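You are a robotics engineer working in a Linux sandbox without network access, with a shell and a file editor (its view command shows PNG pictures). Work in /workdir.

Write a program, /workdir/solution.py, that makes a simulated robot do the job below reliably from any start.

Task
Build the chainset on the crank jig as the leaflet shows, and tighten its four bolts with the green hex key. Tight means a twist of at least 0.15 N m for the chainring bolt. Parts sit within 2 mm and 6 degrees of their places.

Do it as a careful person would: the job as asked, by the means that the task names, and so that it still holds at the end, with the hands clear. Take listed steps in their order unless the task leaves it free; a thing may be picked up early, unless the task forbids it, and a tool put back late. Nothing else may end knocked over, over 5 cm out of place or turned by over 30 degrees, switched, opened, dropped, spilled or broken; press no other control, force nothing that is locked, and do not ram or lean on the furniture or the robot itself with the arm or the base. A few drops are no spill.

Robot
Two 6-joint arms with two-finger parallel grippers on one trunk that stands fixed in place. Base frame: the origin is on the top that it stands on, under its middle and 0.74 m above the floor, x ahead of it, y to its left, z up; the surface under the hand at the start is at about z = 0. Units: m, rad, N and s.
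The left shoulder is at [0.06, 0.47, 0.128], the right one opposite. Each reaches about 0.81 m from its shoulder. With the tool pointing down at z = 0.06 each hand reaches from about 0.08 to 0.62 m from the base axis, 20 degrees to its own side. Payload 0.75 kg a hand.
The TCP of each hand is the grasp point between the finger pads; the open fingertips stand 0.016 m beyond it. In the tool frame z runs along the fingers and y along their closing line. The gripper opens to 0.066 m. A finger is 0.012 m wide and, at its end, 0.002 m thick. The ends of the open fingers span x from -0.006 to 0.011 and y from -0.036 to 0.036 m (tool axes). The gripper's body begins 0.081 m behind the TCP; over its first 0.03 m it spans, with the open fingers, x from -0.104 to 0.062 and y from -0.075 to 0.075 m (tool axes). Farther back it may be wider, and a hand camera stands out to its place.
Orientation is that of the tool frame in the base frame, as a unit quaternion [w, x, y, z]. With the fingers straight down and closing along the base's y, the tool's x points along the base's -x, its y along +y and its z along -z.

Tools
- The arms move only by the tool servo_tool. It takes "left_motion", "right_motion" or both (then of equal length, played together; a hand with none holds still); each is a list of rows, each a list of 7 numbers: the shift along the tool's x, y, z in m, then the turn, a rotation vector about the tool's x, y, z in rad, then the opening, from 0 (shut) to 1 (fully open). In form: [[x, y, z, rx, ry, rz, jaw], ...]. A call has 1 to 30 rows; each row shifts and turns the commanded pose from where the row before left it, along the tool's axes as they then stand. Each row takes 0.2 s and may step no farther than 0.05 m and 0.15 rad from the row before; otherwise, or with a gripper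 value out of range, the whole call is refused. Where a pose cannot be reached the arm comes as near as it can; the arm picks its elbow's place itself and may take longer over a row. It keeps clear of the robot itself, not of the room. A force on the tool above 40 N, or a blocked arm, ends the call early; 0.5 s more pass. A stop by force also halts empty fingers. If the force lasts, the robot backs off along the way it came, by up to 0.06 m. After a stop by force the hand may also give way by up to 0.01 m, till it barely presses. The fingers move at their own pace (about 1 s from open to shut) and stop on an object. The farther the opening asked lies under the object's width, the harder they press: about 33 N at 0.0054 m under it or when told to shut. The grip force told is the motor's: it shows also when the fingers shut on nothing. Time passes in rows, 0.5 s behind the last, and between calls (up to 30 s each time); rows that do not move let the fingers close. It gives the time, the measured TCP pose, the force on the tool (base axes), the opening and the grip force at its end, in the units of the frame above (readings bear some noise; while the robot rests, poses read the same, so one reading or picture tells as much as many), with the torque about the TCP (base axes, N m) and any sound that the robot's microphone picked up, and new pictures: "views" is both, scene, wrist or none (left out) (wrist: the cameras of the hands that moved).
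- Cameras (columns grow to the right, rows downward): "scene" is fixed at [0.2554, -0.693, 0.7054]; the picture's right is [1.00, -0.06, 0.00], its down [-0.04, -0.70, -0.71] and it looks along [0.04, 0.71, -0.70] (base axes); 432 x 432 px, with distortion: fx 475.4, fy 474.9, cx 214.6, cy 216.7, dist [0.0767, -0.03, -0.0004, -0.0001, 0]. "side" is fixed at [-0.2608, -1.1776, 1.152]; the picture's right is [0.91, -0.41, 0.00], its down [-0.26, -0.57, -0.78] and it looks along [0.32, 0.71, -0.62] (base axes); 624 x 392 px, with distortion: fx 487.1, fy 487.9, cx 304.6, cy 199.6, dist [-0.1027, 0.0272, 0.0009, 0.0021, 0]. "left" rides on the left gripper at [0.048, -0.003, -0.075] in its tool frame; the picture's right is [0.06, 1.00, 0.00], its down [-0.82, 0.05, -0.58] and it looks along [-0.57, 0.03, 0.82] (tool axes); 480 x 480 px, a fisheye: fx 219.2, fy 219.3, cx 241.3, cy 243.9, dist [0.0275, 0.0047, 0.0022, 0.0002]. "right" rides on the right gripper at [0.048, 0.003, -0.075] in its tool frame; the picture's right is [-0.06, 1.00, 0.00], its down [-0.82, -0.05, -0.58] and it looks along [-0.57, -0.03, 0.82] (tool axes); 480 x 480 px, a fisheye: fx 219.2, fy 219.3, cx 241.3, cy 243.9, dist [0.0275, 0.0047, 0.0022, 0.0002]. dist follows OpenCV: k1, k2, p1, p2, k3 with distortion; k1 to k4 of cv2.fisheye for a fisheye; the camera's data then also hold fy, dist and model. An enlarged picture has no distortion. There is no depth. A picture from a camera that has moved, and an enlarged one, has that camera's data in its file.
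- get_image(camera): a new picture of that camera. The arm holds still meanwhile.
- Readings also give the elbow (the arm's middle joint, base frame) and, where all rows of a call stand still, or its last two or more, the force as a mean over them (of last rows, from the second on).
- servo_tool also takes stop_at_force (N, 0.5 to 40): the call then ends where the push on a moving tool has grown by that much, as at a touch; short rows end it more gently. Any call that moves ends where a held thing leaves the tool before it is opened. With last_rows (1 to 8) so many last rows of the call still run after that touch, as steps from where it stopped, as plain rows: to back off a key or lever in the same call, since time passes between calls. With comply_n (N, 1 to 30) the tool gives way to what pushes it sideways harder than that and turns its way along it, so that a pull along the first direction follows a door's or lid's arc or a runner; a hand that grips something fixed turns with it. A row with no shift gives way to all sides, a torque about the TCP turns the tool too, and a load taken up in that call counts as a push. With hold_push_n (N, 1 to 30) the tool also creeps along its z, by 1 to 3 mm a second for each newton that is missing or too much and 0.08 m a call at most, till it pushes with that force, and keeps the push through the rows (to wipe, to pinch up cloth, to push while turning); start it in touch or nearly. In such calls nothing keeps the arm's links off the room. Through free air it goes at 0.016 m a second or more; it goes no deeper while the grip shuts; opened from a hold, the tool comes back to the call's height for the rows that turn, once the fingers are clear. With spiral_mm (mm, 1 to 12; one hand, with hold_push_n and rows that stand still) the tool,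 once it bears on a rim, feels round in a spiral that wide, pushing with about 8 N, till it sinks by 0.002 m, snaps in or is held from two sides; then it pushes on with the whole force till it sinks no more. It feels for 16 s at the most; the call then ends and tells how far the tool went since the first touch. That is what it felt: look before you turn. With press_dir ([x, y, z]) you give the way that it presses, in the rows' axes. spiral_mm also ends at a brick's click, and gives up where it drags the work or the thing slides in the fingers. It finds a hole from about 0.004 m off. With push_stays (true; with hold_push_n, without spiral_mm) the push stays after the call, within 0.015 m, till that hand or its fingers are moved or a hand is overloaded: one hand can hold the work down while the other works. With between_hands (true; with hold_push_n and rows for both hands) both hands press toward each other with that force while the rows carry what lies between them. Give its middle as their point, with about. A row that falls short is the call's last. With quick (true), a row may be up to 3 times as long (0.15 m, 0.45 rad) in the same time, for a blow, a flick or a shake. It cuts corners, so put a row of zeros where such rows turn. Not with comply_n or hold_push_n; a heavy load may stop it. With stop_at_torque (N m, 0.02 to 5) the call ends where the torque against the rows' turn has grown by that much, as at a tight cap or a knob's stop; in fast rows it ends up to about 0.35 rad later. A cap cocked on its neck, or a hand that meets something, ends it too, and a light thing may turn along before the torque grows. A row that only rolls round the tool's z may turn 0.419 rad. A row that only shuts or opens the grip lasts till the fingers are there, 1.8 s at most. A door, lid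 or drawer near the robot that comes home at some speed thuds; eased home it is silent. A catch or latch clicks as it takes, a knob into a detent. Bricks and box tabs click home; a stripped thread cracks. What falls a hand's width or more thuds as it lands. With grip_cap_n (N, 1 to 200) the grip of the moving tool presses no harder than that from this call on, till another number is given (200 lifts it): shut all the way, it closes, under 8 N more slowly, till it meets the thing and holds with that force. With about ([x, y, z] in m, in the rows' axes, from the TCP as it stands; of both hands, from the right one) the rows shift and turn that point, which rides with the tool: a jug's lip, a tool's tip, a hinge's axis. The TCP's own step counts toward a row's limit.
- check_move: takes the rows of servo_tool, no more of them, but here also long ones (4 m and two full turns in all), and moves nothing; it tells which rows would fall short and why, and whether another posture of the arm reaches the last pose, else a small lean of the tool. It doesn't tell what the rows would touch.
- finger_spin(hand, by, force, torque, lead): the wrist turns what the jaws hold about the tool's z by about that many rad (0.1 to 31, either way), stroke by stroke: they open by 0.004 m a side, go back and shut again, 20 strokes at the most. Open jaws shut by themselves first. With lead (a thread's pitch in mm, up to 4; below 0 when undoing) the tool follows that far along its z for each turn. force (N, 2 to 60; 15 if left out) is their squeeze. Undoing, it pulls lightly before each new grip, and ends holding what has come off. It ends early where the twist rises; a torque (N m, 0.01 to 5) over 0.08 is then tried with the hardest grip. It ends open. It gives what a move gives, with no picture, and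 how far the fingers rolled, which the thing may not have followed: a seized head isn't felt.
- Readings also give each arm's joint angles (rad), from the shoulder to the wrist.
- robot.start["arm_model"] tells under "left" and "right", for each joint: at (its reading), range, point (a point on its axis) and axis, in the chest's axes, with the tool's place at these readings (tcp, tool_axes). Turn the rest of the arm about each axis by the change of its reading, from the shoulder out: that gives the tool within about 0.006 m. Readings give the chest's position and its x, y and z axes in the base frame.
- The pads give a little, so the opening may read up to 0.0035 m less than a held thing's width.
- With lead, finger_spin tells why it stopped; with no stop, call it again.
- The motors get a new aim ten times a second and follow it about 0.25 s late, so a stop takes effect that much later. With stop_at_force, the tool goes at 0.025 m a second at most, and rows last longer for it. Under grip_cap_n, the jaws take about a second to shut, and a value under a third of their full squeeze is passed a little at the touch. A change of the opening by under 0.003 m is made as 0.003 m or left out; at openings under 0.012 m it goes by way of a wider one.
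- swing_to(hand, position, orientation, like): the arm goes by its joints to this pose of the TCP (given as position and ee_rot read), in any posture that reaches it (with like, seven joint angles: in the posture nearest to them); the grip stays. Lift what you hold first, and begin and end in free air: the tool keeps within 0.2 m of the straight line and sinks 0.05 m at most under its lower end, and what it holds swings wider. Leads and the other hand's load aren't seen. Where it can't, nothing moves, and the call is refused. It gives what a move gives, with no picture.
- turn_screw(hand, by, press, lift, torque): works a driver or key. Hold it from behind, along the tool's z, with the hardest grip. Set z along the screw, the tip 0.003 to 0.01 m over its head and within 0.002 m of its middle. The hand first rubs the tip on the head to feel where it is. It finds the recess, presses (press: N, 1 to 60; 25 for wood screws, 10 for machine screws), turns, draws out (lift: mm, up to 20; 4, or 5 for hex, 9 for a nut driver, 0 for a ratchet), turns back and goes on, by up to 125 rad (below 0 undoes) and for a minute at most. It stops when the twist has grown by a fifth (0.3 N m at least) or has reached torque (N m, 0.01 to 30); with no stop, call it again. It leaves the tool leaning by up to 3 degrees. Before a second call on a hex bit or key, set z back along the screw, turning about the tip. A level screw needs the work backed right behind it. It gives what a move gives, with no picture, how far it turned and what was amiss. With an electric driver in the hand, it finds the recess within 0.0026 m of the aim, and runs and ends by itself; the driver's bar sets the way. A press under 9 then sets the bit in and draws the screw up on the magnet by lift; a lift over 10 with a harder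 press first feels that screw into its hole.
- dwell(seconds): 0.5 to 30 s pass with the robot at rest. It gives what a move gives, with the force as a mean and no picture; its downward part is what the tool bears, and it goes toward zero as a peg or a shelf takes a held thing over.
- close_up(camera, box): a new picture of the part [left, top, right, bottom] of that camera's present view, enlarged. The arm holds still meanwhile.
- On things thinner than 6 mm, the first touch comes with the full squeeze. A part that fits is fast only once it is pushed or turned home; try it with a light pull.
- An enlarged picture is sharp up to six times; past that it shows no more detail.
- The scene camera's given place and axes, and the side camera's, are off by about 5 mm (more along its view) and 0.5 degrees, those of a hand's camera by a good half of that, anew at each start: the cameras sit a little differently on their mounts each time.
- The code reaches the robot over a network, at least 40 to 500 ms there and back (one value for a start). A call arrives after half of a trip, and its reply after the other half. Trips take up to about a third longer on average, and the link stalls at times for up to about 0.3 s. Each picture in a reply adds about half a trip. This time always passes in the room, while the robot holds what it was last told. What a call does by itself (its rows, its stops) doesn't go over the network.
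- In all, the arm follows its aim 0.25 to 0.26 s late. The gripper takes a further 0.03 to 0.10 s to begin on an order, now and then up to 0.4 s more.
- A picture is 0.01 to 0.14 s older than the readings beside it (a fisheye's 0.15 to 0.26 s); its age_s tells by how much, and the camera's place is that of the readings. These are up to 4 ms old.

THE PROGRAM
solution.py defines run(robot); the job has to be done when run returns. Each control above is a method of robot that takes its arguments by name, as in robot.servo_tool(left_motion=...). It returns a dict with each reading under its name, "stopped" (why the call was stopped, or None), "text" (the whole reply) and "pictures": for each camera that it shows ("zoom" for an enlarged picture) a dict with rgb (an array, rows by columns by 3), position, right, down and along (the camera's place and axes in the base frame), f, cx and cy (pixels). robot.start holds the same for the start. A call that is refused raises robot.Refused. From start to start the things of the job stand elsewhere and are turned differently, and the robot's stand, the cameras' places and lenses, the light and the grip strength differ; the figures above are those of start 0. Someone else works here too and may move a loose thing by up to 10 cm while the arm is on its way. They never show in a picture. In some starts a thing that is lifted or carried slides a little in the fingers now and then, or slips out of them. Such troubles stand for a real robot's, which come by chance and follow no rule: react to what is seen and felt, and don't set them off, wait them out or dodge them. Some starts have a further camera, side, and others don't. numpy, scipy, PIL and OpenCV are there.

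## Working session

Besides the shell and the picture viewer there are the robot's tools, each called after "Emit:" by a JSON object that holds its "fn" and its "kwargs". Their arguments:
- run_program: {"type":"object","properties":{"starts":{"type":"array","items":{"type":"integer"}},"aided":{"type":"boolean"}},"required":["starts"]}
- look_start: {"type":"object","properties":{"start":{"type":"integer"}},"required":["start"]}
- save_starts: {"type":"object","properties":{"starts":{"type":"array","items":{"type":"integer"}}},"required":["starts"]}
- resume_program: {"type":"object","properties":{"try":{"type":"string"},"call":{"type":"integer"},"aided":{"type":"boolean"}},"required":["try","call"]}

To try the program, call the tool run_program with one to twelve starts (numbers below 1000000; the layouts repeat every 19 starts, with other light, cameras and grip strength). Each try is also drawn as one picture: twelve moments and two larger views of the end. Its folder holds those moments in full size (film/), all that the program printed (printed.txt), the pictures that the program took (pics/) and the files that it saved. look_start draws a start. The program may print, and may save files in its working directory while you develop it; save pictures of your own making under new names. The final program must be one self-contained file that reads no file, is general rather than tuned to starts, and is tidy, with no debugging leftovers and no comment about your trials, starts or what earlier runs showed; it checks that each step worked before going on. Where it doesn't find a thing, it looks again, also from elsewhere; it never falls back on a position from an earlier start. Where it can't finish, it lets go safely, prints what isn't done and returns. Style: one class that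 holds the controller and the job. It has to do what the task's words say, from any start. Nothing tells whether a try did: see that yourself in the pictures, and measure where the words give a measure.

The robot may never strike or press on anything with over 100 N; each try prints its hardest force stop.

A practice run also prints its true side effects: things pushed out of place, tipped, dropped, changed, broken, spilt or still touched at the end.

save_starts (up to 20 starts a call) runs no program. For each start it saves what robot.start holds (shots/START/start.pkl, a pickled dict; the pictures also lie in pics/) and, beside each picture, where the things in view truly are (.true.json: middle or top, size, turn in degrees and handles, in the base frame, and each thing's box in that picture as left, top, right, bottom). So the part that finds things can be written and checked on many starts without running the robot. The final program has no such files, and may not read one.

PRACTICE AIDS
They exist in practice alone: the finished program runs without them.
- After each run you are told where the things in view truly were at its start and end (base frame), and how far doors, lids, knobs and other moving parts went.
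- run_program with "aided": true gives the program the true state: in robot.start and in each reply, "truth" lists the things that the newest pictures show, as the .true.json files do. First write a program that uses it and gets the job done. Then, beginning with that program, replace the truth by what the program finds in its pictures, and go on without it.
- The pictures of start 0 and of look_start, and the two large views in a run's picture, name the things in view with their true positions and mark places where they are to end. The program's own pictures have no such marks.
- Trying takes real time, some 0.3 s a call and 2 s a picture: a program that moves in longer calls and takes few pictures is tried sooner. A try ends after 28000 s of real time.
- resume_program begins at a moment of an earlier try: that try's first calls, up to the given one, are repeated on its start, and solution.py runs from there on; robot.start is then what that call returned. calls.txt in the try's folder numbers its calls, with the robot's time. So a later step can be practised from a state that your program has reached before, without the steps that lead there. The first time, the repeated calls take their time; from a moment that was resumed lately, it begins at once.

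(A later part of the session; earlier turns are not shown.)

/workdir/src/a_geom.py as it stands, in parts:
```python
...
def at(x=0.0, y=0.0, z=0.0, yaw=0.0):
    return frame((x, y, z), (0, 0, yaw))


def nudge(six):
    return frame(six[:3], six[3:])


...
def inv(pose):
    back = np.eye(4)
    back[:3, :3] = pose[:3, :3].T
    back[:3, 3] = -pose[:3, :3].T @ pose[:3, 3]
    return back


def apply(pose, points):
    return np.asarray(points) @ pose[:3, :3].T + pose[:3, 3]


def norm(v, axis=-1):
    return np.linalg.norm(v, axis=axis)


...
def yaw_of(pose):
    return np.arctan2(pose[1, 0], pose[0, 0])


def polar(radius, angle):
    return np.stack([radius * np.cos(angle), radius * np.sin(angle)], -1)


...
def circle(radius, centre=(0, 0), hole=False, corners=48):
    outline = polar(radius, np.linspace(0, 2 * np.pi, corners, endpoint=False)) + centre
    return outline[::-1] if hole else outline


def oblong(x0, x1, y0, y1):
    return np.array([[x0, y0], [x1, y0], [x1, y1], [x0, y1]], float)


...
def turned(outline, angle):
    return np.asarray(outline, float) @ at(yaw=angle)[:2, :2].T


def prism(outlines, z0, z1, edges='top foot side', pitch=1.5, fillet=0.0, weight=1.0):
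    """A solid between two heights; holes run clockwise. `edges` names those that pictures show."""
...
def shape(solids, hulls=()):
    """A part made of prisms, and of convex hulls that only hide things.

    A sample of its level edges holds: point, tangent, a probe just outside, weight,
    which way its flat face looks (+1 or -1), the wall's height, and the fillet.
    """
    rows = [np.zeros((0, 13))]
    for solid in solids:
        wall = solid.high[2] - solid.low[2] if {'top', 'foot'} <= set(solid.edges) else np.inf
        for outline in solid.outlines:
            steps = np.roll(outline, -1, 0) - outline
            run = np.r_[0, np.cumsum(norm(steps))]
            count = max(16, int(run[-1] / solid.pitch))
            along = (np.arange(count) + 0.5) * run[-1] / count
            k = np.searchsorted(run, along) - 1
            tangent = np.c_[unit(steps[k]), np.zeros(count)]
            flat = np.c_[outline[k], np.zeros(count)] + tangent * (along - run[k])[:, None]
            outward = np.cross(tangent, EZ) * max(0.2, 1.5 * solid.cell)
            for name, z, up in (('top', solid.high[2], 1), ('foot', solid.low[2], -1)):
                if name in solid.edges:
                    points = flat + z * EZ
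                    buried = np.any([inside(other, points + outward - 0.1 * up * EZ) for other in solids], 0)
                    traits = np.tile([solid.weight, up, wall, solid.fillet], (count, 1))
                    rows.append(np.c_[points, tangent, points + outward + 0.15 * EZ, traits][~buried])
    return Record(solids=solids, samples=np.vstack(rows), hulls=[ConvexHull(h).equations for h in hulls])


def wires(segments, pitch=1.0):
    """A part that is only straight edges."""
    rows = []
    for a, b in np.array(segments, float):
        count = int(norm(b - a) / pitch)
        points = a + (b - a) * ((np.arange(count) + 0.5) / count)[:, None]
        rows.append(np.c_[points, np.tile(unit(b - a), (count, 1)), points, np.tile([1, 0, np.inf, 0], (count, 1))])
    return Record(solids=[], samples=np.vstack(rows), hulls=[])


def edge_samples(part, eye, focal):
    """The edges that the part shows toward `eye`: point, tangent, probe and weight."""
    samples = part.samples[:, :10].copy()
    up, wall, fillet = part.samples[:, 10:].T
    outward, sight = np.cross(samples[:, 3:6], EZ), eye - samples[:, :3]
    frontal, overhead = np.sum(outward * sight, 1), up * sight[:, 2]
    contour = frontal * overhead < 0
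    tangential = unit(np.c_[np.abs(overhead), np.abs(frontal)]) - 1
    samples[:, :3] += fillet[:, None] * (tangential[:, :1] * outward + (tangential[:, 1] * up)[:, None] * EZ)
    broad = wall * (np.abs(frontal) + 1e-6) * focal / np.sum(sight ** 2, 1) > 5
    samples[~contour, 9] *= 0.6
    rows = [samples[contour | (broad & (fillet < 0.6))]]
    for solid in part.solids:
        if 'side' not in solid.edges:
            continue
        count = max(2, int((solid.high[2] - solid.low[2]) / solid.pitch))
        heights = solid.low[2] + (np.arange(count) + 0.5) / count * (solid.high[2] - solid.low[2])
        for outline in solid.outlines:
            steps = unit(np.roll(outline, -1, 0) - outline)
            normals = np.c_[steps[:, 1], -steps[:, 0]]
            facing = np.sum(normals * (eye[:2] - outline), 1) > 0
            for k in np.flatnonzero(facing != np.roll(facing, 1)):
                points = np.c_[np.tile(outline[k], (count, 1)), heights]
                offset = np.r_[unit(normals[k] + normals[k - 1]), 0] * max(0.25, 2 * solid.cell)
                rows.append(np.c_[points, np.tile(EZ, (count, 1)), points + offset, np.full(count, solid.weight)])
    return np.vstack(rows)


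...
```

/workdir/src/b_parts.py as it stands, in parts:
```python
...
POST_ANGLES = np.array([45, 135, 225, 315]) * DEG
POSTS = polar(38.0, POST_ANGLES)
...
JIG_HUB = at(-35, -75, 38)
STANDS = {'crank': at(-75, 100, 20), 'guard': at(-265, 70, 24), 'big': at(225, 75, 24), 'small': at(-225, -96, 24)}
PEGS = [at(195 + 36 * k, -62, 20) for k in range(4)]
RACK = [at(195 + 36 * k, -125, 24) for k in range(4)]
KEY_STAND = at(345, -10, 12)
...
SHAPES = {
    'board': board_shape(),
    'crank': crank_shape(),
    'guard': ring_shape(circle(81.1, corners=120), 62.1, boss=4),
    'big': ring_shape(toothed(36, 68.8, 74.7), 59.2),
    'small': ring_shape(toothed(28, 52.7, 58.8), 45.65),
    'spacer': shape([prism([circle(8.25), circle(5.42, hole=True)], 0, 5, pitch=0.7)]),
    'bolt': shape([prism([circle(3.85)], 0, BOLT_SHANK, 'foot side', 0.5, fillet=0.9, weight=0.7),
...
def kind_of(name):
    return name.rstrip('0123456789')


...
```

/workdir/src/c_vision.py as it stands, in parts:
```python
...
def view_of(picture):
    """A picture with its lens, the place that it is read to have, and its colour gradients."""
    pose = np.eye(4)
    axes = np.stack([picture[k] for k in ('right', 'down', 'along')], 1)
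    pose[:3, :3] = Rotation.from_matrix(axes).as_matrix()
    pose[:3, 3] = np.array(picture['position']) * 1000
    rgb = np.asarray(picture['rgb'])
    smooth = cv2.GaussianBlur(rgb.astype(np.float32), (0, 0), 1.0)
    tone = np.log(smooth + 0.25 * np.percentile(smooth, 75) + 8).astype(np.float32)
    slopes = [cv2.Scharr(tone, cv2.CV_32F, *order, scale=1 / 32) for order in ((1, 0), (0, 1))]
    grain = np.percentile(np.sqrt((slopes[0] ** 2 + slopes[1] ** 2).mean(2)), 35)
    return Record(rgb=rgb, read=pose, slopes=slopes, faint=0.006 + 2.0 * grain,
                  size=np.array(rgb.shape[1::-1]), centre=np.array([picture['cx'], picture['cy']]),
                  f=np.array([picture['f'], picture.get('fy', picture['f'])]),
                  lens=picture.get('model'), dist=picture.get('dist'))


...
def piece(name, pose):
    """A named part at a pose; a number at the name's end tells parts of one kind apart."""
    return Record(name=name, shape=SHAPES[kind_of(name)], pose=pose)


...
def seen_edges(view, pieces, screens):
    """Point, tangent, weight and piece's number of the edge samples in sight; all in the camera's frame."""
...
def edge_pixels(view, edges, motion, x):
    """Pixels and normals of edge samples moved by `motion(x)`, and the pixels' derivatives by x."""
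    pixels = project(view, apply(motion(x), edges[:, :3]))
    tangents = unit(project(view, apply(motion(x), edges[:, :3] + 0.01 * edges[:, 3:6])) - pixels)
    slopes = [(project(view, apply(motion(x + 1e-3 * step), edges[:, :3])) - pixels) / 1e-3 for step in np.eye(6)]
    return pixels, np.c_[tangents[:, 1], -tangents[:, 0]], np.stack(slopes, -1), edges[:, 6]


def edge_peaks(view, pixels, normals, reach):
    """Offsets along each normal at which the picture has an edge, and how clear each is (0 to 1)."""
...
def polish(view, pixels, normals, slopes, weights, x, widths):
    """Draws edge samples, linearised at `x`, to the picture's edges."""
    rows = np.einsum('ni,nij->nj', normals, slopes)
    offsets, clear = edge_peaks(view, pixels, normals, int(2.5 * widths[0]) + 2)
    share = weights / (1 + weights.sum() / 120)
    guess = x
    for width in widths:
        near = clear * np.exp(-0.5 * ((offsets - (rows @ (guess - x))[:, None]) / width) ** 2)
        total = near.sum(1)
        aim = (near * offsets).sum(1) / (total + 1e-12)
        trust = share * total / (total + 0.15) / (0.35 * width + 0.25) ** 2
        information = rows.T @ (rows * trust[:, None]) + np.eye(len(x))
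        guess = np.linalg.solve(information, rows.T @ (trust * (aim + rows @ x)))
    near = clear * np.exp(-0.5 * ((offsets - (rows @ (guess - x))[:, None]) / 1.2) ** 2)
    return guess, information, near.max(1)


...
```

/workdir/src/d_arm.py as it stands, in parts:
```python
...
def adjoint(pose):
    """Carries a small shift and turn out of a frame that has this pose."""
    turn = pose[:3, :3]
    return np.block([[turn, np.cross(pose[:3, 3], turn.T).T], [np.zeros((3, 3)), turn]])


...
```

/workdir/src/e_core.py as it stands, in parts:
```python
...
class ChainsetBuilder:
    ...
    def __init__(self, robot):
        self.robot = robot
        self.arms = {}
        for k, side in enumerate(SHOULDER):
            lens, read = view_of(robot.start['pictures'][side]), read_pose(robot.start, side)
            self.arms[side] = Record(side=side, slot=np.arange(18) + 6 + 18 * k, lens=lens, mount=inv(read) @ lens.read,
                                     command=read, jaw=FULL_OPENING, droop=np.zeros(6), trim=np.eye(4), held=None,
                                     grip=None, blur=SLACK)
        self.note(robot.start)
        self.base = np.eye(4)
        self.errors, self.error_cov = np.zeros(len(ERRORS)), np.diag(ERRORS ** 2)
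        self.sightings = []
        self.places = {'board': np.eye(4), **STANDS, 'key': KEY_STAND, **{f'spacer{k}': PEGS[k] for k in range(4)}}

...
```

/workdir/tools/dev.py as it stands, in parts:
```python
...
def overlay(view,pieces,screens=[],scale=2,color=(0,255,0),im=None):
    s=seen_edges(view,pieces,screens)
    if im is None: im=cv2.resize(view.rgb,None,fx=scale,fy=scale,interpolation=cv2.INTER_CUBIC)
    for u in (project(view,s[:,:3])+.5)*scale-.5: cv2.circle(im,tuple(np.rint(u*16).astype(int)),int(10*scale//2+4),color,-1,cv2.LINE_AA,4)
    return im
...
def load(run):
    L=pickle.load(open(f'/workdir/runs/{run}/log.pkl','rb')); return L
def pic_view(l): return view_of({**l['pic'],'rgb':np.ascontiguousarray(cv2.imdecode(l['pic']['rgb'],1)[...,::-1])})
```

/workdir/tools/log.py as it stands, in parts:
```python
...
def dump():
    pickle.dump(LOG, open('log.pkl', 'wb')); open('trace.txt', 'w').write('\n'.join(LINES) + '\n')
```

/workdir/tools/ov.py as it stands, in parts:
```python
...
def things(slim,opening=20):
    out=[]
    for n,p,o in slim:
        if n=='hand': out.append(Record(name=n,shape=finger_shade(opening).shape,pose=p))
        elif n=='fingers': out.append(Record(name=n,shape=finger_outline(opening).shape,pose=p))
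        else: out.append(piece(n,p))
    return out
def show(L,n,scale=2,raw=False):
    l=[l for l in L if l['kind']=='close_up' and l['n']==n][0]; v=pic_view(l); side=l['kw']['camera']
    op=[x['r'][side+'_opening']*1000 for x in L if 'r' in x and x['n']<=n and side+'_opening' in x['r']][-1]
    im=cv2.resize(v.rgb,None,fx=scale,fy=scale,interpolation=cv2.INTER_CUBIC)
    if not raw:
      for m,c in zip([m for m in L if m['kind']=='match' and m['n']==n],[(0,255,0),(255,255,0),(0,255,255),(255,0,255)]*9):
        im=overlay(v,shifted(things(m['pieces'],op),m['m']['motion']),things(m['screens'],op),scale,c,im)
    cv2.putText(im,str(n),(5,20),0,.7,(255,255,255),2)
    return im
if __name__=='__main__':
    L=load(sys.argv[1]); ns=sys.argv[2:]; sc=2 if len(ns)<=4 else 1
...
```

View /workdir/pics/ov.png

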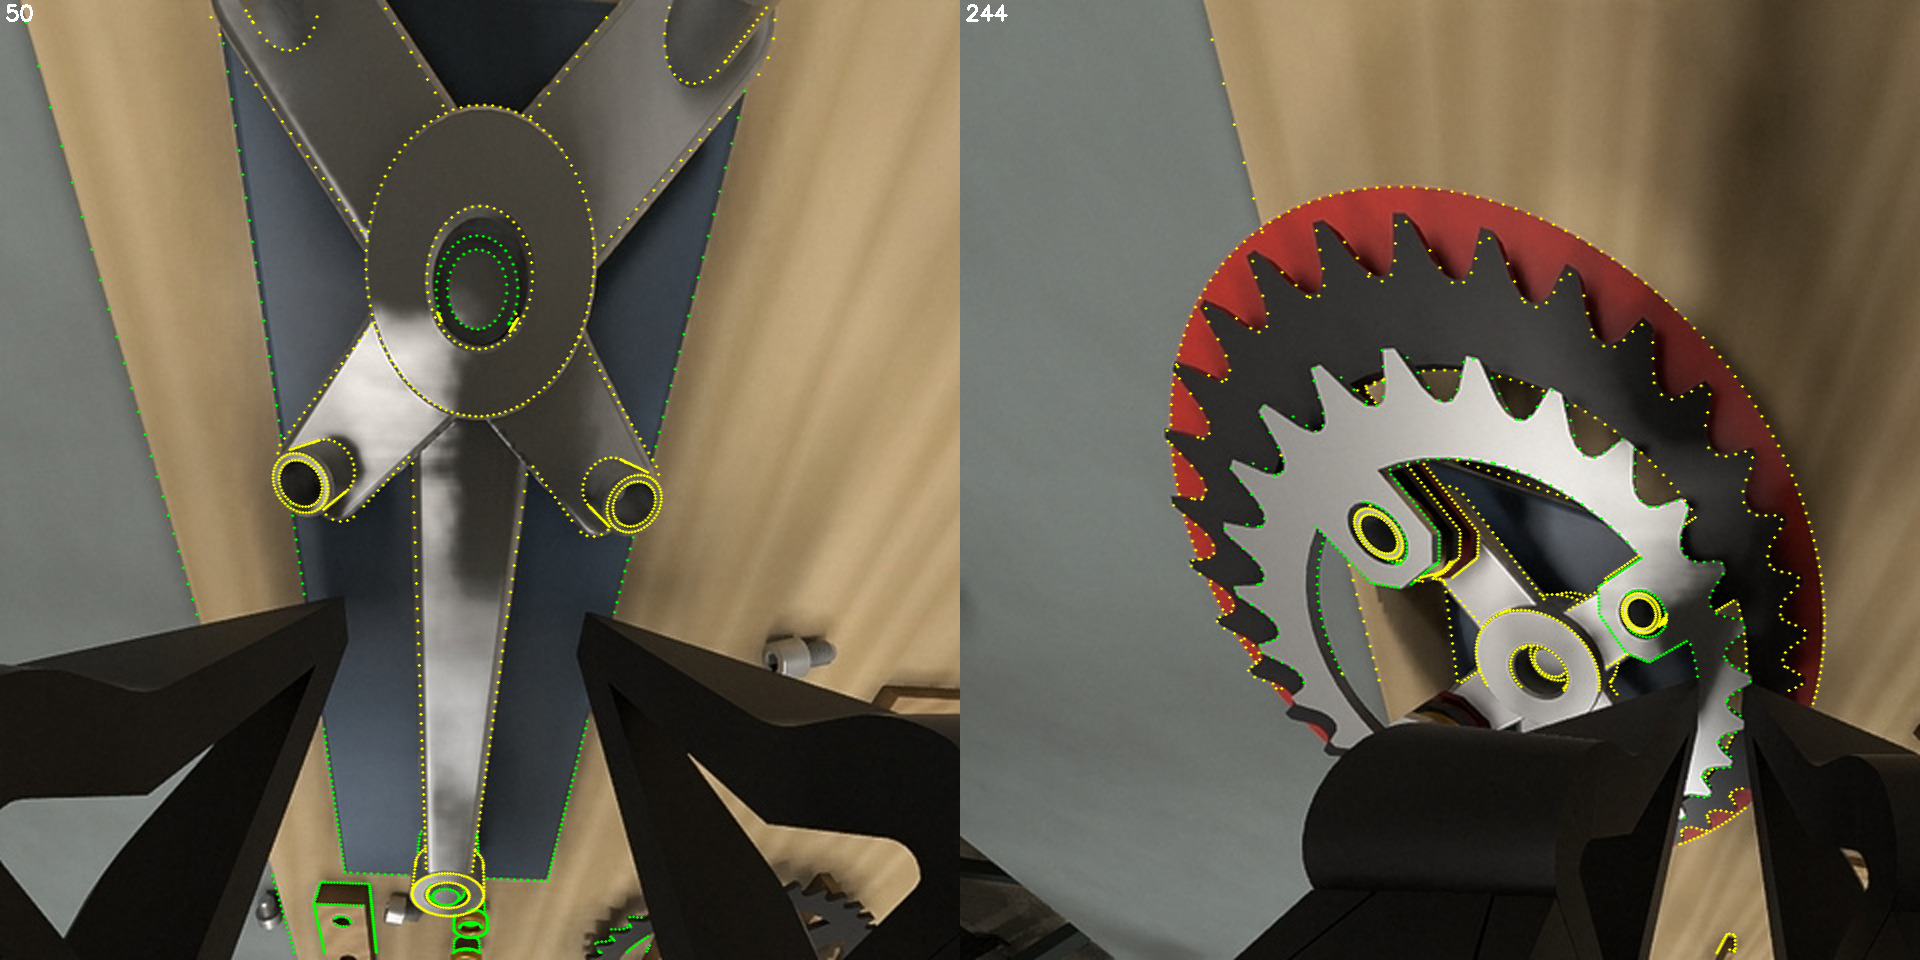

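```bash
cd /workdir && grep -E "match" runs/009_start0/trace.txt | awk '{print $3,$4,$5,$7}' | tr '\n' ';' | cut -c1-5000; python3 tools/ov.py 009_start0 22 191 221 127
```

```text
0 find_board<get_ready 10 0.41;0 find_board<get_ready 10 0.28;0 take_bearings<get_ready 10 0.49;0 take_bearings<get_ready 10 0.36;4 take_bearings<get_ready 10 0.44;5 study_fingers<get_ready fingers 0.76;7 take_bearings<get_ready 10 0.62;8 study_fingers<get_ready fingers 0.78;10 take_bearings<get_ready 10 0.50;13 take_bearings<get_ready 10 0.55;14 study_fingers<get_ready fingers 0.92;16 take_bearings<get_ready 10 0.63;17 study_fingers<get_ready fingers 0.93;19 take_bearings<get_ready 10 0.74;22 take_bearings<check_place 9 0.62;22 measure<check_place crank 0.52;24 take_bearings<check_place 9 0.66;24 measure<check_place crank 0.56;35 measure_grip<check_load crank 0.53;35 take_bearings<check_load 9 0.74;37 measure_grip<check_load crank 0.52;37 take_bearings<check_load 9 0.75;45 measure_grip<check_load crank 0.52;45 take_bearings<check_load 9 0.66;50 take_bearings<check_place 9 0.59;50 measure<check_place crank 0.49;53 take_bearings<check_place 9 0.75;53 measure<check_place guard 0.72;55 take_bearings<check_place 9 0.71;55 measure<check_place guard 0.73;61 measure_grip<check_load guard 0.76;61 take_bearings<check_load 9 0.47;63 measure_grip<check_load guard 0.76;63 take_bearings<check_load 9 0.48;67 measure_grip<check_load guard 0.77;67 take_bearings<check_load 9 0.53;72 take_bearings<check_place 9 0.50;72 measure<check_place guard 0.74;76 take_bearings<check_place 9 0.51;76 measure<check_place big 0.52;78 take_bearings<check_place 9 0.51;78 measure<check_place big 0.54;86 measure_grip<check_load big 0.62;86 take_bearings<check_load 9 0.43;88 measure_grip<check_load big 0.56;88 take_bearings<check_load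 9 0.45;91 measure_grip<check_load big 0.44;91 take_bearings<check_load 9 0.46;96 take_bearings<check_place 9 0.43;96 measure<check_place big 0.42;99 take_bearings<check_place 9 0.56;99 measure<check_place spacer0 0.62;101 take_bearings<check_place 9 0.56;101 measure<check_place spacer0 0.65;109 measure_grip<check_load spacer0 0.70;109 take_bearings<check_load 9 0.56;111 measure_grip<check_load spacer0 0.68;111 take_bearings<check_load 9 0.56;122 measure_grip<check_load spacer0 0.80;122 take_bearings<check_load 9 0.54;127 take_bearings<check_place 9 0.35;127 measure<check_place spacer0 0.30;131 take_bearings<check_place 9 0.57;131 measure<check_place spacer1 0.62;133 take_bearings<check_place 9 0.59;133 measure<check_place spacer1 0.65;144 measure_grip<check_load spacer1 0.78;144 take_bearings<check_load 9 0.43;146 measure_grip<check_load spacer1 0.80;146 take_bearings<check_load 9 0.47;156 measure_grip<check_load spacer1 0.74;156 take_bearings<check_load 9 0.44;161 take_bearings<check_place 9 0.47;161 measure<check_place spacer1 0.84;165 take_bearings<check_place 9 0.60;165 measure<check_place spacer2 0.76;167 take_bearings<check_place 9 0.59;167 measure<check_place spacer2 0.85;176 measure_grip<check_load spacer2 0.77;176 take_bearings<check_load 9 0.49;178 measure_grip<check_load spacer2 0.80;178 take_bearings<check_load 9 0.48;181 measure_grip<check_load spacer2 0.84;181 take_bearings<check_load 9 0.40;186 take_bearings<check_place 9 0.42;186 measure<check_place spacer2 0.75;189 take_bearings<check_place 9 0.69;189 measure<check_place spacer3 0.68;191 take_bearings<check_place 9 0.74;191 measure<check_place spacer3 0.61;200 measure_grip<check_load spacer3 0.73;200 take_bearings<check_load 9 0.42;202 measure_grip<check_load spacer3 0.80;202 take_bearings<check_load 9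 0.42;211 measure_grip<check_load spacer3 0.67;211 take_bearings<check_load 9 0.53;216 take_bearings<check_place 9 0.44;216 measure<check_place spacer3 0.64;221 take_bearings<check_place 9 0.63;221 measure<check_place small 0.71;223 take_bearings<check_place 9 0.65;223 measure<check_place small 0.66;231 measure_grip<check_load small 0.64;231 take_bearings<check_load 9 0.49;233 measure_grip<check_load small 0.62;233 take_bearings<check_load 9 0.54;244 measure_grip<check_load small 0.62;244 take_bearings<check_load 9 0.57;246 measure_grip<check_load small 0.60;246 take_bearings<check_load 9 0.53;248 measure_grip<check_load small 0.61;248 take_bearings<check_load 9 0.54;253 measure_grip<check_load small 0.62;253 take_bearings<check_load 9 0.59;255 measure_grip<check_load small 0.60;255 take_bearings<check_load 9 0.51;257 measure_grip<check_load small 0.60;257 take_bearings<check_load 9 0.52;262 measure_grip<check_load small 0.59;262 take_bearings<check_load 9 0.58;264 measure_grip<check_load small 0.60;264 take_bearings<check_load 9 0.51;266 measure_grip<check_load small 0.60;266 take_bearings<check_load 9 0.53;273 measure_grip<check_load small 0.62;273 take_bearings<check_load 9 0.57;275 measure_grip<check_load small 0.60;275 take_bearings<check_load 9 0.52;277 measure_grip<check_load small 0.61;277 take_bearings<check_load 9 0.53;281 measure_grip<check_load small 0.60;281 take_bearings<check_load 9 0.56;283 measure_grip<check_load small 0.60;283 take_bearings<check_load 9 0.52;285 measure_grip<check_load small 0.62;285 take_bearings<check_load 9 0.53;
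```

View /workdir/pics/ov.png

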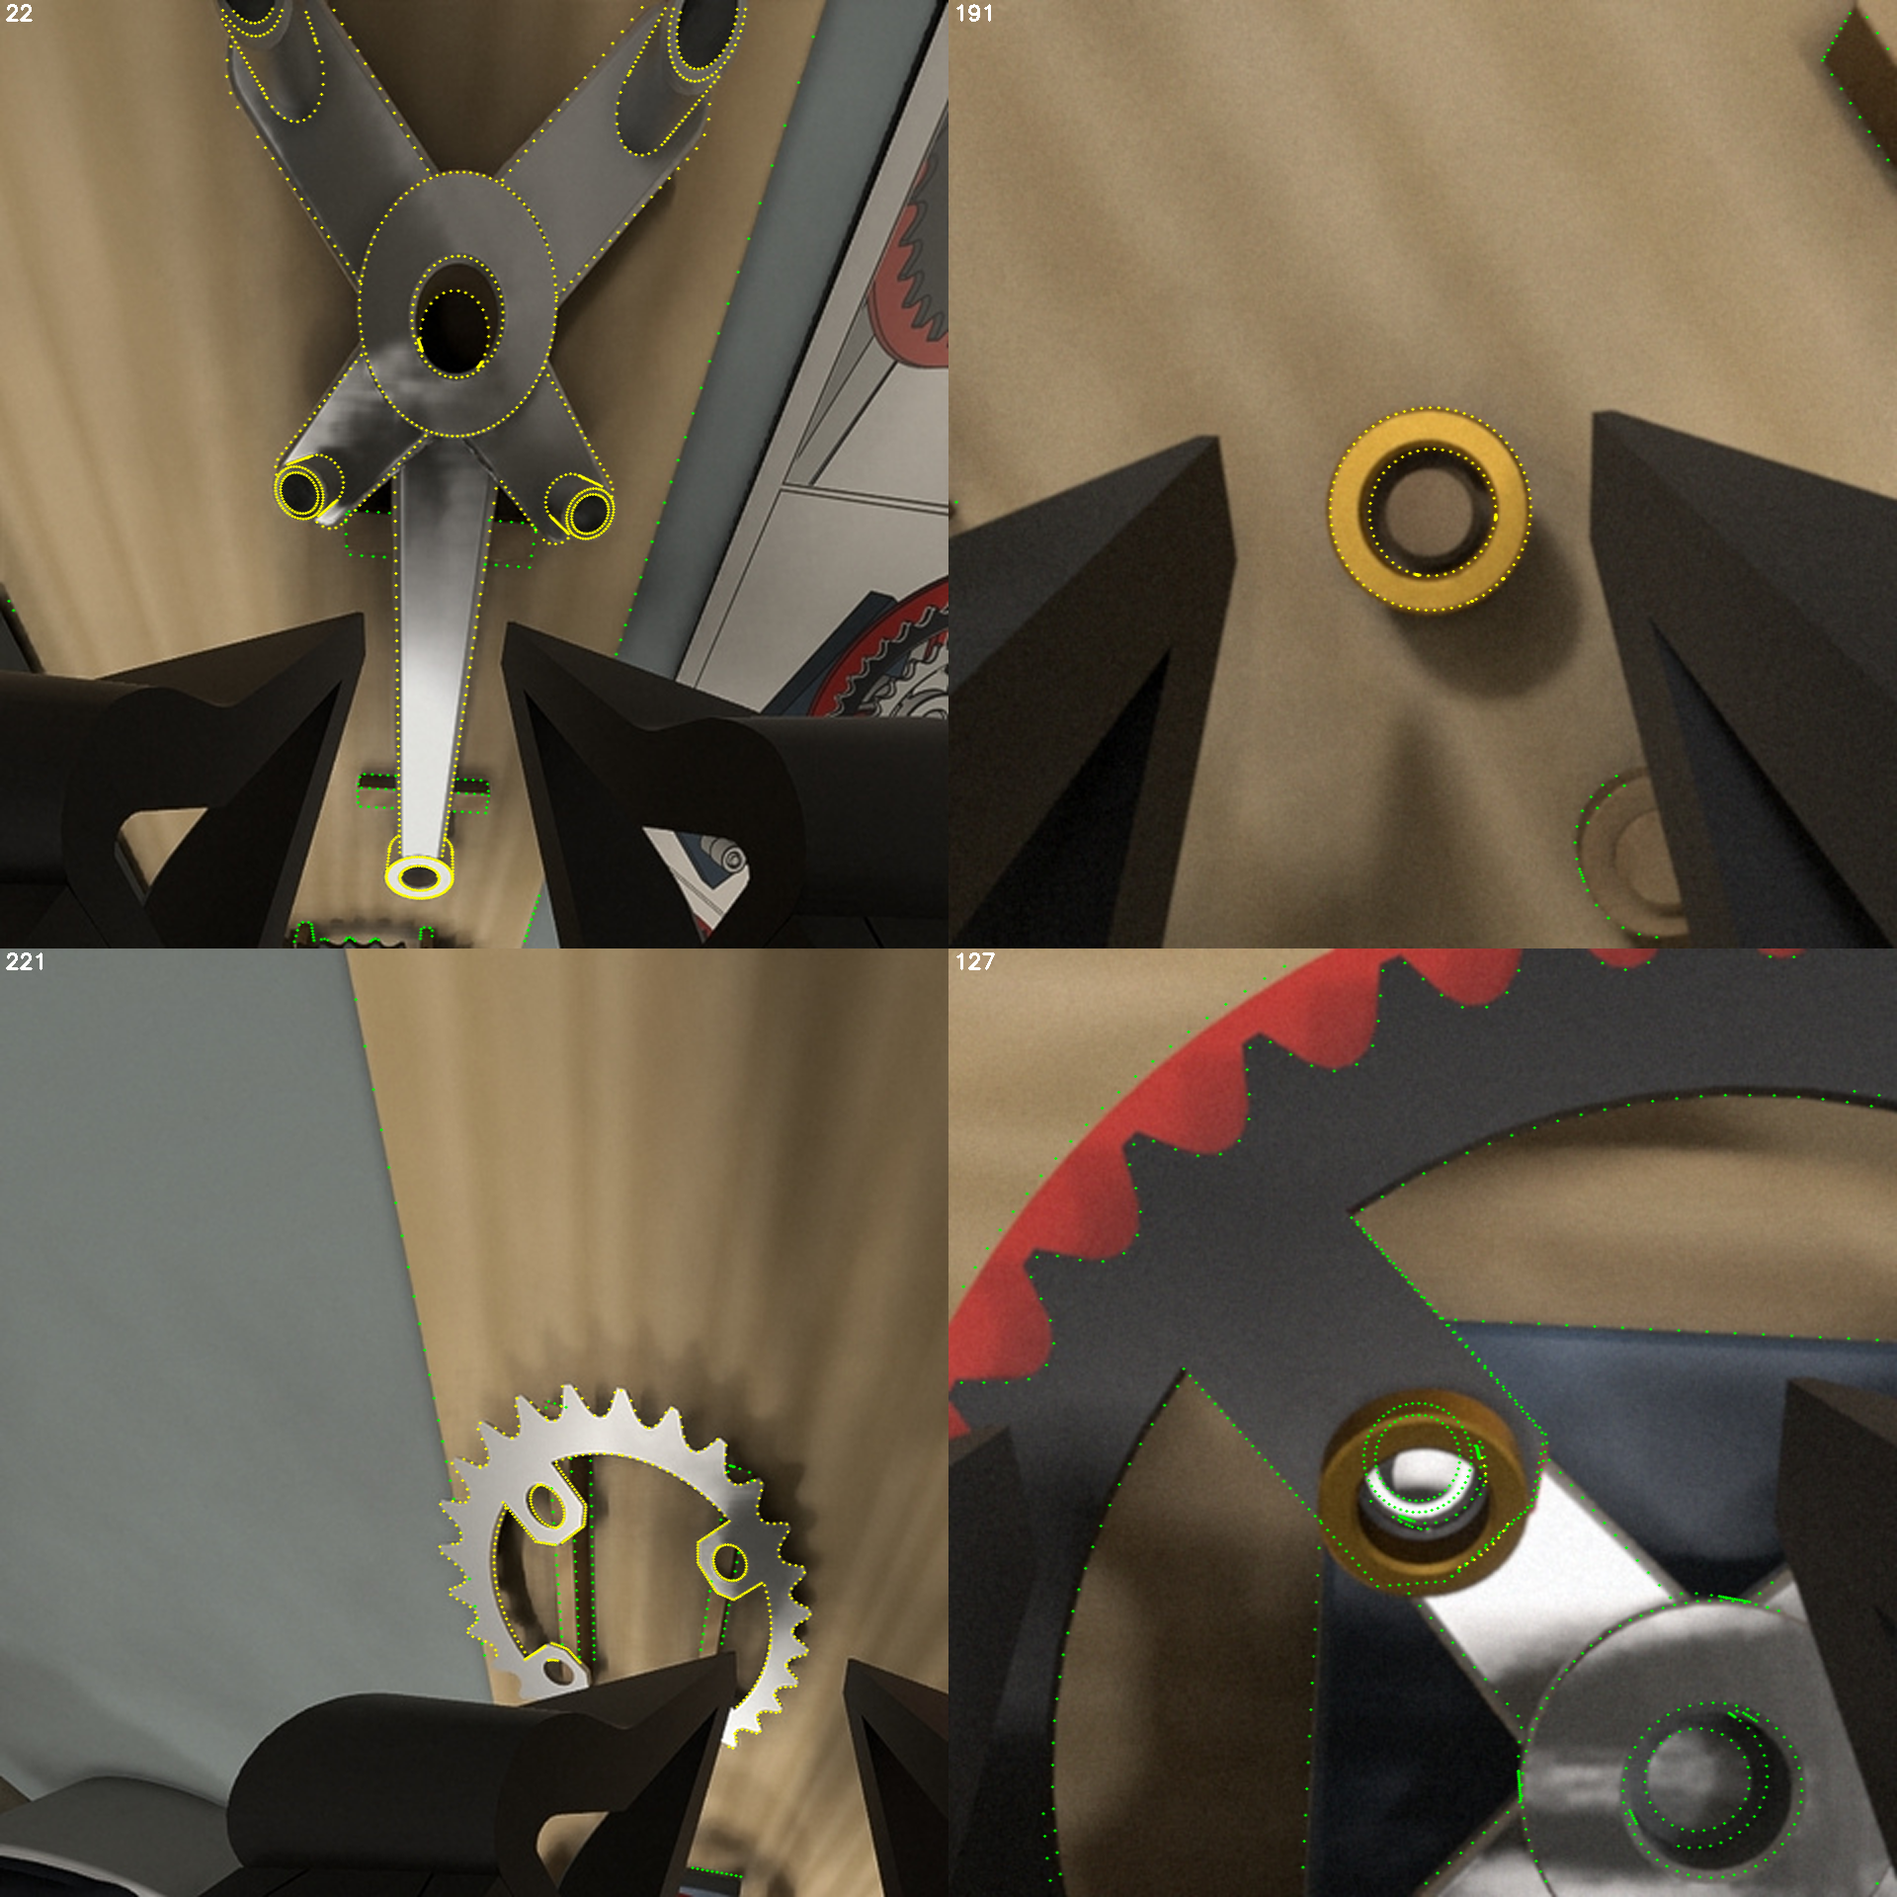

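```bash
cd /workdir && cat > tools/models1.py <<'E'
# parametric copy of the part models; P(name, default)
VAL={}; USED={}; CUR=[None]
def P(n,d):
    USED.setdefault(CUR[0],set()).add(n); return VAL.setdefault(n,d)
def m_board():
    e=P('b_edge',0.0); r=P('rack_e',0.0); k=P('block',16.0); j=P('jig_e',0.0)
    solids = [prism([oblong(-370-e, 370+e, -160-e, 160+e)], 0, 12, pitch=5),
              prism([oblong(181-r, 317+r, -137-r, -113+r)] + [circle(P('rack_r',4.15), h[:2, 3], True) for h in RACK], 12, P('rack_z',24.)),
              prism([oblong(-k, k, -k, k) + KEY_STAND[:2, 3]], 12, P('block_z',47.)),
              prism([oblong(-75-j, 155+j, -120-j, -30+j)], 12, P('jig_z',25.8), 'top foot', 3, fillet=P('jig_f',1.5))]
    w=P('rail_w',2.9)
    for name, offset, half in (('small', 24.6, 51.), ('guard', 34.2, 72.), ('big', 31.6, 66.)):
        offset,half=P(name+'_ro',offset),P(name+'_rh',half)
        solids += [prism([oblong(-half, half, y - w, y + w) + STANDS[name][:2, 3]], 12, P('rail_z',24.), pitch=3, weight=0.5) for y in (-offset, offset)]
    w=P('cs_w',4.9); h=P('cs_h',25.)
    solids += [prism([oblong(x - w, x + w, -h, h) + STANDS['crank'][:2, 3]], 12, 20, pitch=3, weight=0.5) for x in (P('cs_0',40.), P('cs_1',135.))]
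    solids += [prism([circle(P('peg_r',7.1), peg[:2, 3])], 12, 20, weight=0.5) for peg in PEGS]
    solids += [prism([circle(P('pin_r',3.8), peg[:2, 3])], 20, P('pin_z',23.), 'top side', weight=0.3) for peg in PEGS]
    for x, shoulder in ((0, P('sh0',15.)), (165, P('sh1',12.))):
        centre = JIG_HUB[:2, 3] + (x, 0)
        solids += [prism([circle(shoulder, centre)], P('jig_z',25.8), P('sh_z',37.8)), prism([circle(P('jp_r',6.8), centre)], P('sh_z',37.8), P('jp_z',50.), pitch=1),
                   prism([circle(P('jp_t',4.85), centre)], P('jp_z',50.), 52, 'top', 1)]
    return shape(solids)
def m_crank():
    pedal = (165, 0); hz=P('hub_z',22.); pz=P('ped_z',13.6); sp=P('sp_z',16.); w0=P('sp_w0',8.8); w1=P('sp_w1',8.8); L=P('sp_l',45.3); c=P('sp_c',2.5)
    a0,a1=P('arm0',11.7),P('arm1',8.1)
    solids = [prism([circle(P('hub_r',16.8)), circle(P('hub_b',7.2), hole=True)], 0, hz-.8, 'foot side'),
              prism([circle(P('hub_rt',16.7)), circle(P('hub_bt',7.5), hole=True)], hz-.8, hz, 'top', 1),
              prism([circle(P('ped_r',13.2), pedal), circle(P('hub_b',7.2), pedal, True)], 0, pz-.7, 'foot side'),
              prism([circle(P('ped_rt',13.1), pedal), circle(P('hub_bt',7.5), pedal, True)], pz-.7, pz, 'top', 1),
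              prism([np.array([[12, -a0], [155, -a1], [155, a1], [12, a0]])], P('arm_z0',0.), P('arm_z',12.), 'top foot', 3, fillet=0.7)]
    for angle, post in zip(POST_ANGLES, POSTS):
        solids += [prism([turned([[10,-w0],[L-c,-w1],[L,c-w1],[L,w1-c],[L-c,w1],[10,w0]], angle)], P('sp_z0',8.2), sp, 'top foot', fillet=0.7, weight=0.6),
                   prism([circle(P('post_r',4.8), post)], sp, 32.5, 'foot side', 1),
                   prism([circle(P('post_t',4.3), post), circle(P('post_b',3.38), post, True)], 32.5, 33, 'top', 0.5)]
    return shape(solids)
def m_ring(n, rim, inner, boss=0.0, edges='top foot'):
    solids = [prism([rim, circle(inner, hole=True, corners=120)], 0, 3, edges, 2)]
    a,b,c,d=P('lug_a',29.7),P('lug_b',4.95),P('lug_c',33.2),P('lug_d',9.5); B=P(n+'_bore',5.38)
    lug = [[a, -b], [c, -d], [inner + 2, -d], [inner + 2, d], [c, d], [a, b]]
    for angle, post in zip(POST_ANGLES, POSTS):
        solids.append(prism([turned(lug, angle), circle(B, post, True)], 0, 3, edges, 0.8))
        if boss: solids.append(prism([circle(P('boss_r',8.1), post), circle(B, post, True)], 3, 3 + boss, 'top', 0.8))
    return shape(solids)
def m_teeth(count, root, tip):
    a,b,c=P('t_a',.17),P('t_b',.27),P('t_c',.43); u,v=P('t_u',.12),P('t_v',.37)
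    along = np.array([0, .17, .27, c, 1-c, .73, .83]); rise = np.array([0, u, v, 1, 1, v, u])
    angles = (np.arange(count)[:, None] + along).ravel() * 2 * np.pi / count
    return polar(np.tile(root + rise * (tip - root), count), angles)
BUILD={'board':m_board,'crank':m_crank,
 'guard':lambda:m_ring('guard',circle(P('g_out',81.1), corners=120), P('g_in',62.1), boss=4),
 'big':lambda:m_ring('big',m_teeth(36, P('b_root',68.8), P('b_tip',74.7)), P('b_in',59.2)),
 'small':lambda:m_ring('small',m_teeth(28, P('s_root',52.7), P('s_tip',58.8)), P('s_in',45.65),edges='top'),
 'spacer':lambda:shape([prism([circle(P('sp_out',8.25)), circle(P('sp_in',5.42), hole=True)], 0, 5,'top side', pitch=0.7)]),
 'key':lambda:SHAPES0['key']}
def build(k):
    CUR[0]=k; return BUILD[k]()
E
cat > tools/ba1.py <<'E'
exec(open('/workdir/tools/ov.py').read().split("if __name__")[0]); SHAPES0=dict(SHAPES)
exec(open('/workdir/tools/models1.py').read())
import json
from scipy.spatial import cKDTree
from multiprocessing import Pool
if os.path.exists('/workdir/pics/val.json'): VAL.update(json.load(open('/workdir/pics/val.json')))
SEATZ={'crank':38,'guard':54,'big':61,'spacer':64,'small':69}
NOM={'board':np.eye(4),**STANDS,'key':KEY_STAND,**{f'spacer{k}':PEGS[k] for k in range(4)}}
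def gather(run):
    L=load(run); out=[]
    for l in L:
        if l['kind']!='close_up': continue
        n=l['n']; ms=[m for m in L if m['kind']=='match' and m['n']==n]; side=l['kw']['camera']
        tb=[m for m in ms if m['by'].startswith('take_bear')]
        if not tb or min(m['m']['score'] for m in ms)<.4 or n>250: continue
        op=[x['r'][side+'_opening']*1000 for x in L if 'r' in x and x['n']<=n and side+'_opening' in x['r']][-1]
        poses={}; held=None
        for m in ms:
            for nm,p,_ in m['pieces']:
                poses[nm]=m['m']['motion']@p
                if m['by'].startswith('measure_grip'): held=nm
        cam=inv(poses['board']); parts={}
        for nm,p in poses.items():
            w=cam@p
            if nm==held: parts[nm]=[w,np.array([3,3,3,.05,.05,.05])]
            elif norm((w-NOM[nm])[:3,3])<4: parts[nm]=[NOM[nm],None]
            else: parts[nm]=[at(w[0,3],w[1,3],SEATZ[kind_of(nm)],yaw_of(w)),np.array([.6,.6,.02 if kind_of(nm)!='spacer' else .3,1e-4,1e-4,.01])]
        out.append(dict(run=run,n=n,pic=l,cam=cam,parts=parts,hands=[s for s in tb[0]['screens'] if s[0]=='hand'],op=op))
    return out
def one(o):
    v=pic_view(o['pic']); names=list(o['parts']); free=[n for n in names if o['parts'][n][1] is not None]
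    hands=things(o['hands'],o['op'])
    for width in WIDTHS:
        ps=[piece(n,inv(o['cam'])@o['parts'][n][0]) for n in names]
        E=seen_edges(v,ps,hands); px,nr,sl,w=edge_pixels(v,E,nudge,np.zeros(6))
        J0=np.einsum('ni,nij->nj',nr,sl); cols=[J0]; pri=[np.array([3,3,3,.02,.02,.02])]
        for n in free:
            k=names.index(n); cols.append((J0@adjoint(ps[k].pose))*(E[:,7]==k)[:,None]); pri.append(o['parts'][n][1])
        J=np.hstack(cols); off,cl=edge_peaks(v,px,nr,6)
        near=cl*np.exp(-.5*(off/width)**2); tot=near.sum(1); aim=(near*off).sum(1)/(tot+1e-12); W=w*tot/(tot+.15)
        H=J.T@(J*W[:,None])+np.diag(np.concatenate(pri)**-2.); x=np.linalg.solve(H,J.T@(W*aim))
        o['cam']=o['cam']@inv(nudge(x[:6]))
        for i,n in enumerate(free): o['parts'][n][0]=o['parts'][n][0]@nudge(x[6+6*i:12+6*i])
    G=np.zeros((len(E),len(KEYS)))
    for k,p in enumerate(ps):
        own=np.flatnonzero(E[:,7]==k)
        if not len(own): continue
        eye=inv(p.pose)[:3,3]; loc=apply(inv(p.pose),E[own,:3])
        for key,sh in PERT.get(kind_of(p.name),{}).items():
            S=edge_samples(sh,eye,v.f[0])[:,:3]; d,i=cKDTree(S).query(loc); dv=(S[i]-loc)*(d<.02)[:,None]/1e-3
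            G[own,KEYS.index(key)]=np.sum(J0[own,:3]*(dv@p.pose[:3,:3].T),1)
    r=aim-J@x; B=G.T@(J*W[:,None])
    return o,G.T@(G*W[:,None])-B@np.linalg.solve(H,B.T),G.T@(W*r),(W*r*r).sum(),W.sum(),w.sum()
if __name__=='__main__':
    obs=pickle.load(open('/workdir/pics/obs.pkl','rb')) if os.path.exists('/workdir/pics/obs.pkl') else sum([gather(f'009_start{s}') for s in range(4)],[])
    print(len(obs))
    for it,WIDTHS in enumerate(eval(sys.argv[1])):
        for k in BUILD: SHAPES[k]=build(k)
        KEYS=list(VAL); PERT={}
        for k in BUILD:
            for key in list(USED.get(k,[])):
                VAL[key]+=1e-3; PERT.setdefault(k,{})[key]=build(k); VAL[key]-=1e-3
        with Pool(2) as pool: R=pool.map(one,obs)
        obs=[r[0] for r in R]; H=sum(r[1] for r in R); g=sum(r[2] for r in R)
        d=np.linalg.solve(H+np.eye(len(KEYS))*20,g); sd=np.sqrt(np.diag(np.linalg.inv(H+np.eye(len(KEYS))*1e-3)))
        for k,x in zip(KEYS,d): VAL[k]+=float(1.3*x)
        print(it,'rms',np.sqrt(sum(r[3] for r in R)/sum(r[4] for r in R)),'hit',sum(r[4] for r in R)/sum(r[5] for r in R),'maxstep',np.abs(d).max(),flush=True)
    print('; '.join(f'{k} {VAL[k]:.2f}({s:.2f})' for k,s in zip(KEYS,sd)))
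    json.dump(VAL,open('/workdir/pics/val.json','w')); pickle.dump(obs,open('/workdir/pics/obs.pkl','wb'))
E
export OMP_NUM_THREADS=1 OPENBLAS_NUM_THREADS=1; time python3 tools/ba1.py "[(3,2.5,2,2),(2,1.5),(1.5,1.5),(1.5,1.2),(1.2,1.2),(1.2,1)]"
```

```text
222
0 rms 0.8420532220604898 hit 0.7515223716453229 maxstep 1.018367090442895
1 rms 0.6962685908440523 hit 0.7280051305302998 maxstep 0.34015432879936447
2 rms 0.6663042509631145 hit 0.730694326933161 maxstep 0.2718883206007943
3 rms 0.60881507360582 hit 0.7091176808716182 maxstep 0.28677525300717993
4 rms 0.5924130297644162 hit 0.7114437680281882 maxstep 0.12023038737451697
5 rms 0.5573653037278304 hit 0.692086905157716 maxstep 0.1376571699425662
b_edge -0.85(0.01); rack_e -0.15(0.02); block 15.75(0.02); jig_e -0.36(0.02); rack_r 3.70(0.04); rack_z 23.64(0.04); block_z 46.92(0.06); jig_z 25.13(0.06); jig_f 0.01(0.11); rail_w 2.87(0.02); small_ro 24.43(0.03); small_rh 51.10(0.07); rail_z 23.53(0.04); guard_ro 33.99(0.03); guard_rh 71.00(0.19); big_ro 31.49(0.04); big_rh 65.69(0.17); cs_w 4.77(0.04); cs_h 24.70(0.08); cs_0 40.07(0.08); cs_1 134.73(0.05); peg_r 7.17(0.01); pin_r 3.65(0.01); pin_z 22.67(0.06); sh0 14.75(0.03); sh1 11.82(0.03); sh_z 38.45(0.10); jp_r 6.82(0.01); jp_z 49.86(0.06); jp_t 4.86(0.01); hub_z 21.33(0.02); ped_z 12.83(0.03); sp_z 15.86(0.03); sp_w0 9.25(0.01); sp_w1 8.04(0.01); sp_l 45.28(0.07); sp_c 3.06(0.09); arm0 11.67(0.02); arm1 6.48(0.03); hub_r 16.76(0.01); hub_b 7.13(0.01); hub_rt 16.72(0.00); hub_bt 7.11(0.01); ped_r 13.37(0.03); ped_rt 13.25(0.02); arm_z0 -2.12(0.08); arm_z 13.40(0.05); sp_z0 6.92(0.05); post_r 4.95(0.00); post_t 4.43(0.00); post_b 3.34(0.00); g_out 80.91(0.01); g_in 62.06(0.01); lug_a 29.66(0.01); lug_b 4.86(0.02); lug_c 33.10(0.01); lug_d 9.43(0.00); guard_bore 5.31(0.01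); boss_r 7.86(0.01); b_root 68.81(0.02); b_tip 74.93(0.02); t_a 0.17(31.62); t_b 0.27(31.62); t_c 0.43(0.00); t_u 0.13(0.00); t_v 0.36(0.00); b_in 59.01(0.01); big_bore 5.42(0.01); s_root 53.23(0.03); s_tip 59.32(0.03); s_in 45.30(0.02); small_bore 5.00(0.01); sp_out 8.13(0.00); sp_in 5.76(0.00)
real	3m12.993s
user	6m0.690s
sys	0m4.949s
```

```bash
cd /workdir && python3 - <<'E'
import re
p='src/c_vision.py'; s=open(p).read()
s=s.replace("""    tone = np.log(smooth + 0.25 * np.percentile(smooth, 75) + 8).astype(np.float32)
    slopes = [cv2.Scharr(tone, cv2.CV_32F, *order, scale=1 / 32) for order in ((1, 0), (0, 1))]
""","""    light = cv2.blur(cv2.dilate(smooth, np.ones((7, 7))), (3, 3)) + np.float32(0.2 * np.percentile(smooth, 75) + 6)
    slopes = [cv2.Scharr(smooth, cv2.CV_32F, *order, scale=1 / 32) / light for order in ((1, 0), (0, 1))]
""")
open(p,'w').write(s)
p='src/a_geom.py'; s=open(p).read()
s=s.replace("""    broad = wall * (np.abs(frontal) + 1e-6) * focal / np.sum(sight ** 2, 1) > 5
    samples[~contour, 9] *= 0.6
    rows = [samples[contour | (broad & (fillet < 0.6))]]
""","""    breadth = wall * (np.abs(frontal) + 1e-6) * focal / np.sum(sight ** 2, 1)
    narrow = (frontal > 0) & (breadth < 3.5)
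    samples[narrow, 2] -= (up * wall)[narrow] / 2
    samples[narrow, 9] /= 1 + 0.5 * breadth[narrow] ** 2
    samples[(frontal > 0) & ~narrow, 9] *= 0.6
    rows = [samples[contour | (~narrow & (fillet < 0.6))]]
""").replace("np.tile([1, 0, np.inf, 0]","np.tile([1, 0, 1e9, 0]").replace("set(solid.edges) else np.inf","set(solid.edges) else 1e9")
open(p,'w').write(s)
p='tools/models1.py'; s=open(p).read()
s=s.replace(",edges='top')",")").replace("0, 5,'top side', pitch","0, 5, pitch").replace("P('arm_z0',0.)","0").replace("'b_edge',0.0","'b_edge',-0.2").replace("0, 12, pitch=5)","0, 12, pitch=5, fillet=P('b_f',.55))")
s=s.replace("'sp_w0',8.8","'sp_w0',9.3").replace("'sp_w1',8.8","'sp_w1',8.1").replace("'hub_z',22.","'hub_z',21.4").replace("'ped_z',13.6","'ped_z',13.").replace("'hub_bt',7.5","'hub_bt',7.2").replace("'arm1',8.1","'arm1',7.5")
open(p,'w').write(s)
E
rm pics/val.json pics/obs.pkl; export OMP_NUM_THREADS=1 OPENBLAS_NUM_THREADS=1; time python3 tools/ba1.py "[(3,2.5,2,2),(2,1.5),(1.5,1.5),(1.5,1.2),(1.2,1.2),(1.2,1),(1,1),(1,1)]"
```

```text
222
0 rms 0.7898915213621421 hit 0.7497329714809173 maxstep 0.7139273684976477
1 rms 0.6779898830761157 hit 0.7256923446488402 maxstep 0.4857951611830253
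2 rms 0.6607137137364646 hit 0.7273364500218189 maxstep 0.2375102235300002
3 rms 0.6215638420269811 hit 0.7033949605702621 maxstep 0.23161117562504838
4 rms 0.6113518640876046 hit 0.7040929596271658 maxstep 0.15316420476286627
5 rms 0.5768968870166323 hit 0.6832215390601565 maxstep 0.10447688556454961
6 rms 0.5624404602723819 hit 0.685041842208533 maxstep 0.09463943130963204
7 rms 0.5541727993417522 hit 0.6859708616366681 maxstep 0.11566002563912547
b_edge -0.57(0.03); rack_e -0.32(0.02); block 15.88(0.02); jig_e -0.37(0.02); b_f 1.30(0.08); rack_r 4.07(0.04); rack_z 23.73(0.04); block_z 46.71(0.06); jig_z 24.85(0.07); jig_f -0.79(0.12); rail_w 2.82(0.02); small_ro 24.33(0.04); small_rh 51.09(0.08); rail_z 23.51(0.04); guard_ro 34.03(0.04); guard_rh 71.07(0.21); big_ro 31.40(0.04); big_rh 65.73(0.17); cs_w 4.26(0.04); cs_h 24.84(0.08); cs_0 40.19(0.09); cs_1 135.31(0.06); peg_r 7.20(0.01); pin_r 3.62(0.01); pin_z 22.72(0.06); sh0 14.67(0.03); sh1 11.65(0.03); sh_z 37.94(0.10); jp_r 6.86(0.01); jp_z 49.53(0.06); jp_t 4.83(0.01); hub_z 21.35(0.02); ped_z 12.81(0.03); sp_z 16.01(0.03); sp_w0 9.30(0.01); sp_w1 7.53(0.01); sp_l 45.27(0.09); sp_c 2.45(0.10); arm0 11.40(0.02); arm1 6.38(0.03); hub_r 16.63(0.01); hub_b 7.13(0.01); hub_rt 16.66(0.00); hub_bt 7.14(0.01); ped_r 13.43(0.03); ped_rt 13.12(0.02); arm_z 14.14(0.05); sp_z0 6.15(0.07); post_r 4.97(0.00); post_t 4.41(0.00); post_b 3.38(0.00); g_out 80.92(0.01); g_in 61.64(0.01); lug_a 29.48(0.01); lug_b 4.87(0.02); lug_c 33.08(0.01); lug_d 9.50(0.00); guard_bore 5.31(0.01); boss_r 7.85(0.01); b_root 68.87(0.02); b_tip 75.04(0.02); t_a 0.17(31.62); t_b 0.27(31.62); t_c 0.43(0.00); t_u 0.13(0.00); t_v 0.37(0.00); b_in 58.92(0.01); big_bore 5.26(0.01); s_root 52.79(0.03); s_tip 58.85(0.03); s_in 45.50(0.02); small_bore 5.32(0.01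); sp_out 8.13(0.00); sp_in 5.78(0.00)
real	4m20.524s
user	8m8.337s
sys	0m7.034s
```

```bash
cd /workdir && cat > tools/ov1.py <<'E'
exec(open('/workdir/tools/ba1.py').read().split("if __name__=='__main__':\n    obs")[0])
for k in BUILD: SHAPES[k]=build(k)
obs=pickle.load(open('/workdir/pics/obs.pkl','rb'))
def sh(run,n,raw=False):
    o=[o for o in obs if o['run'].endswith(run) and o['n']==n][0]; v=pic_view(o['pic'])
    im=overlay(v,[piece(n,inv(o['cam'])@p[0]) for n,p in o['parts'].items()],things(o['hands'],o['op']))
    return im
ims=[sh(*a) for a in eval(sys.argv[1])]
cv2.imwrite('/workdir/pics/ov.png',np.vstack([np.hstack(ims[i:i+2]) for i in range(0,len(ims),2)])[...,::-1])
E
python3 tools/ov1.py "[('0',7),('0',19),('0',37),('0',61)]"
```

```text
(no output)
```

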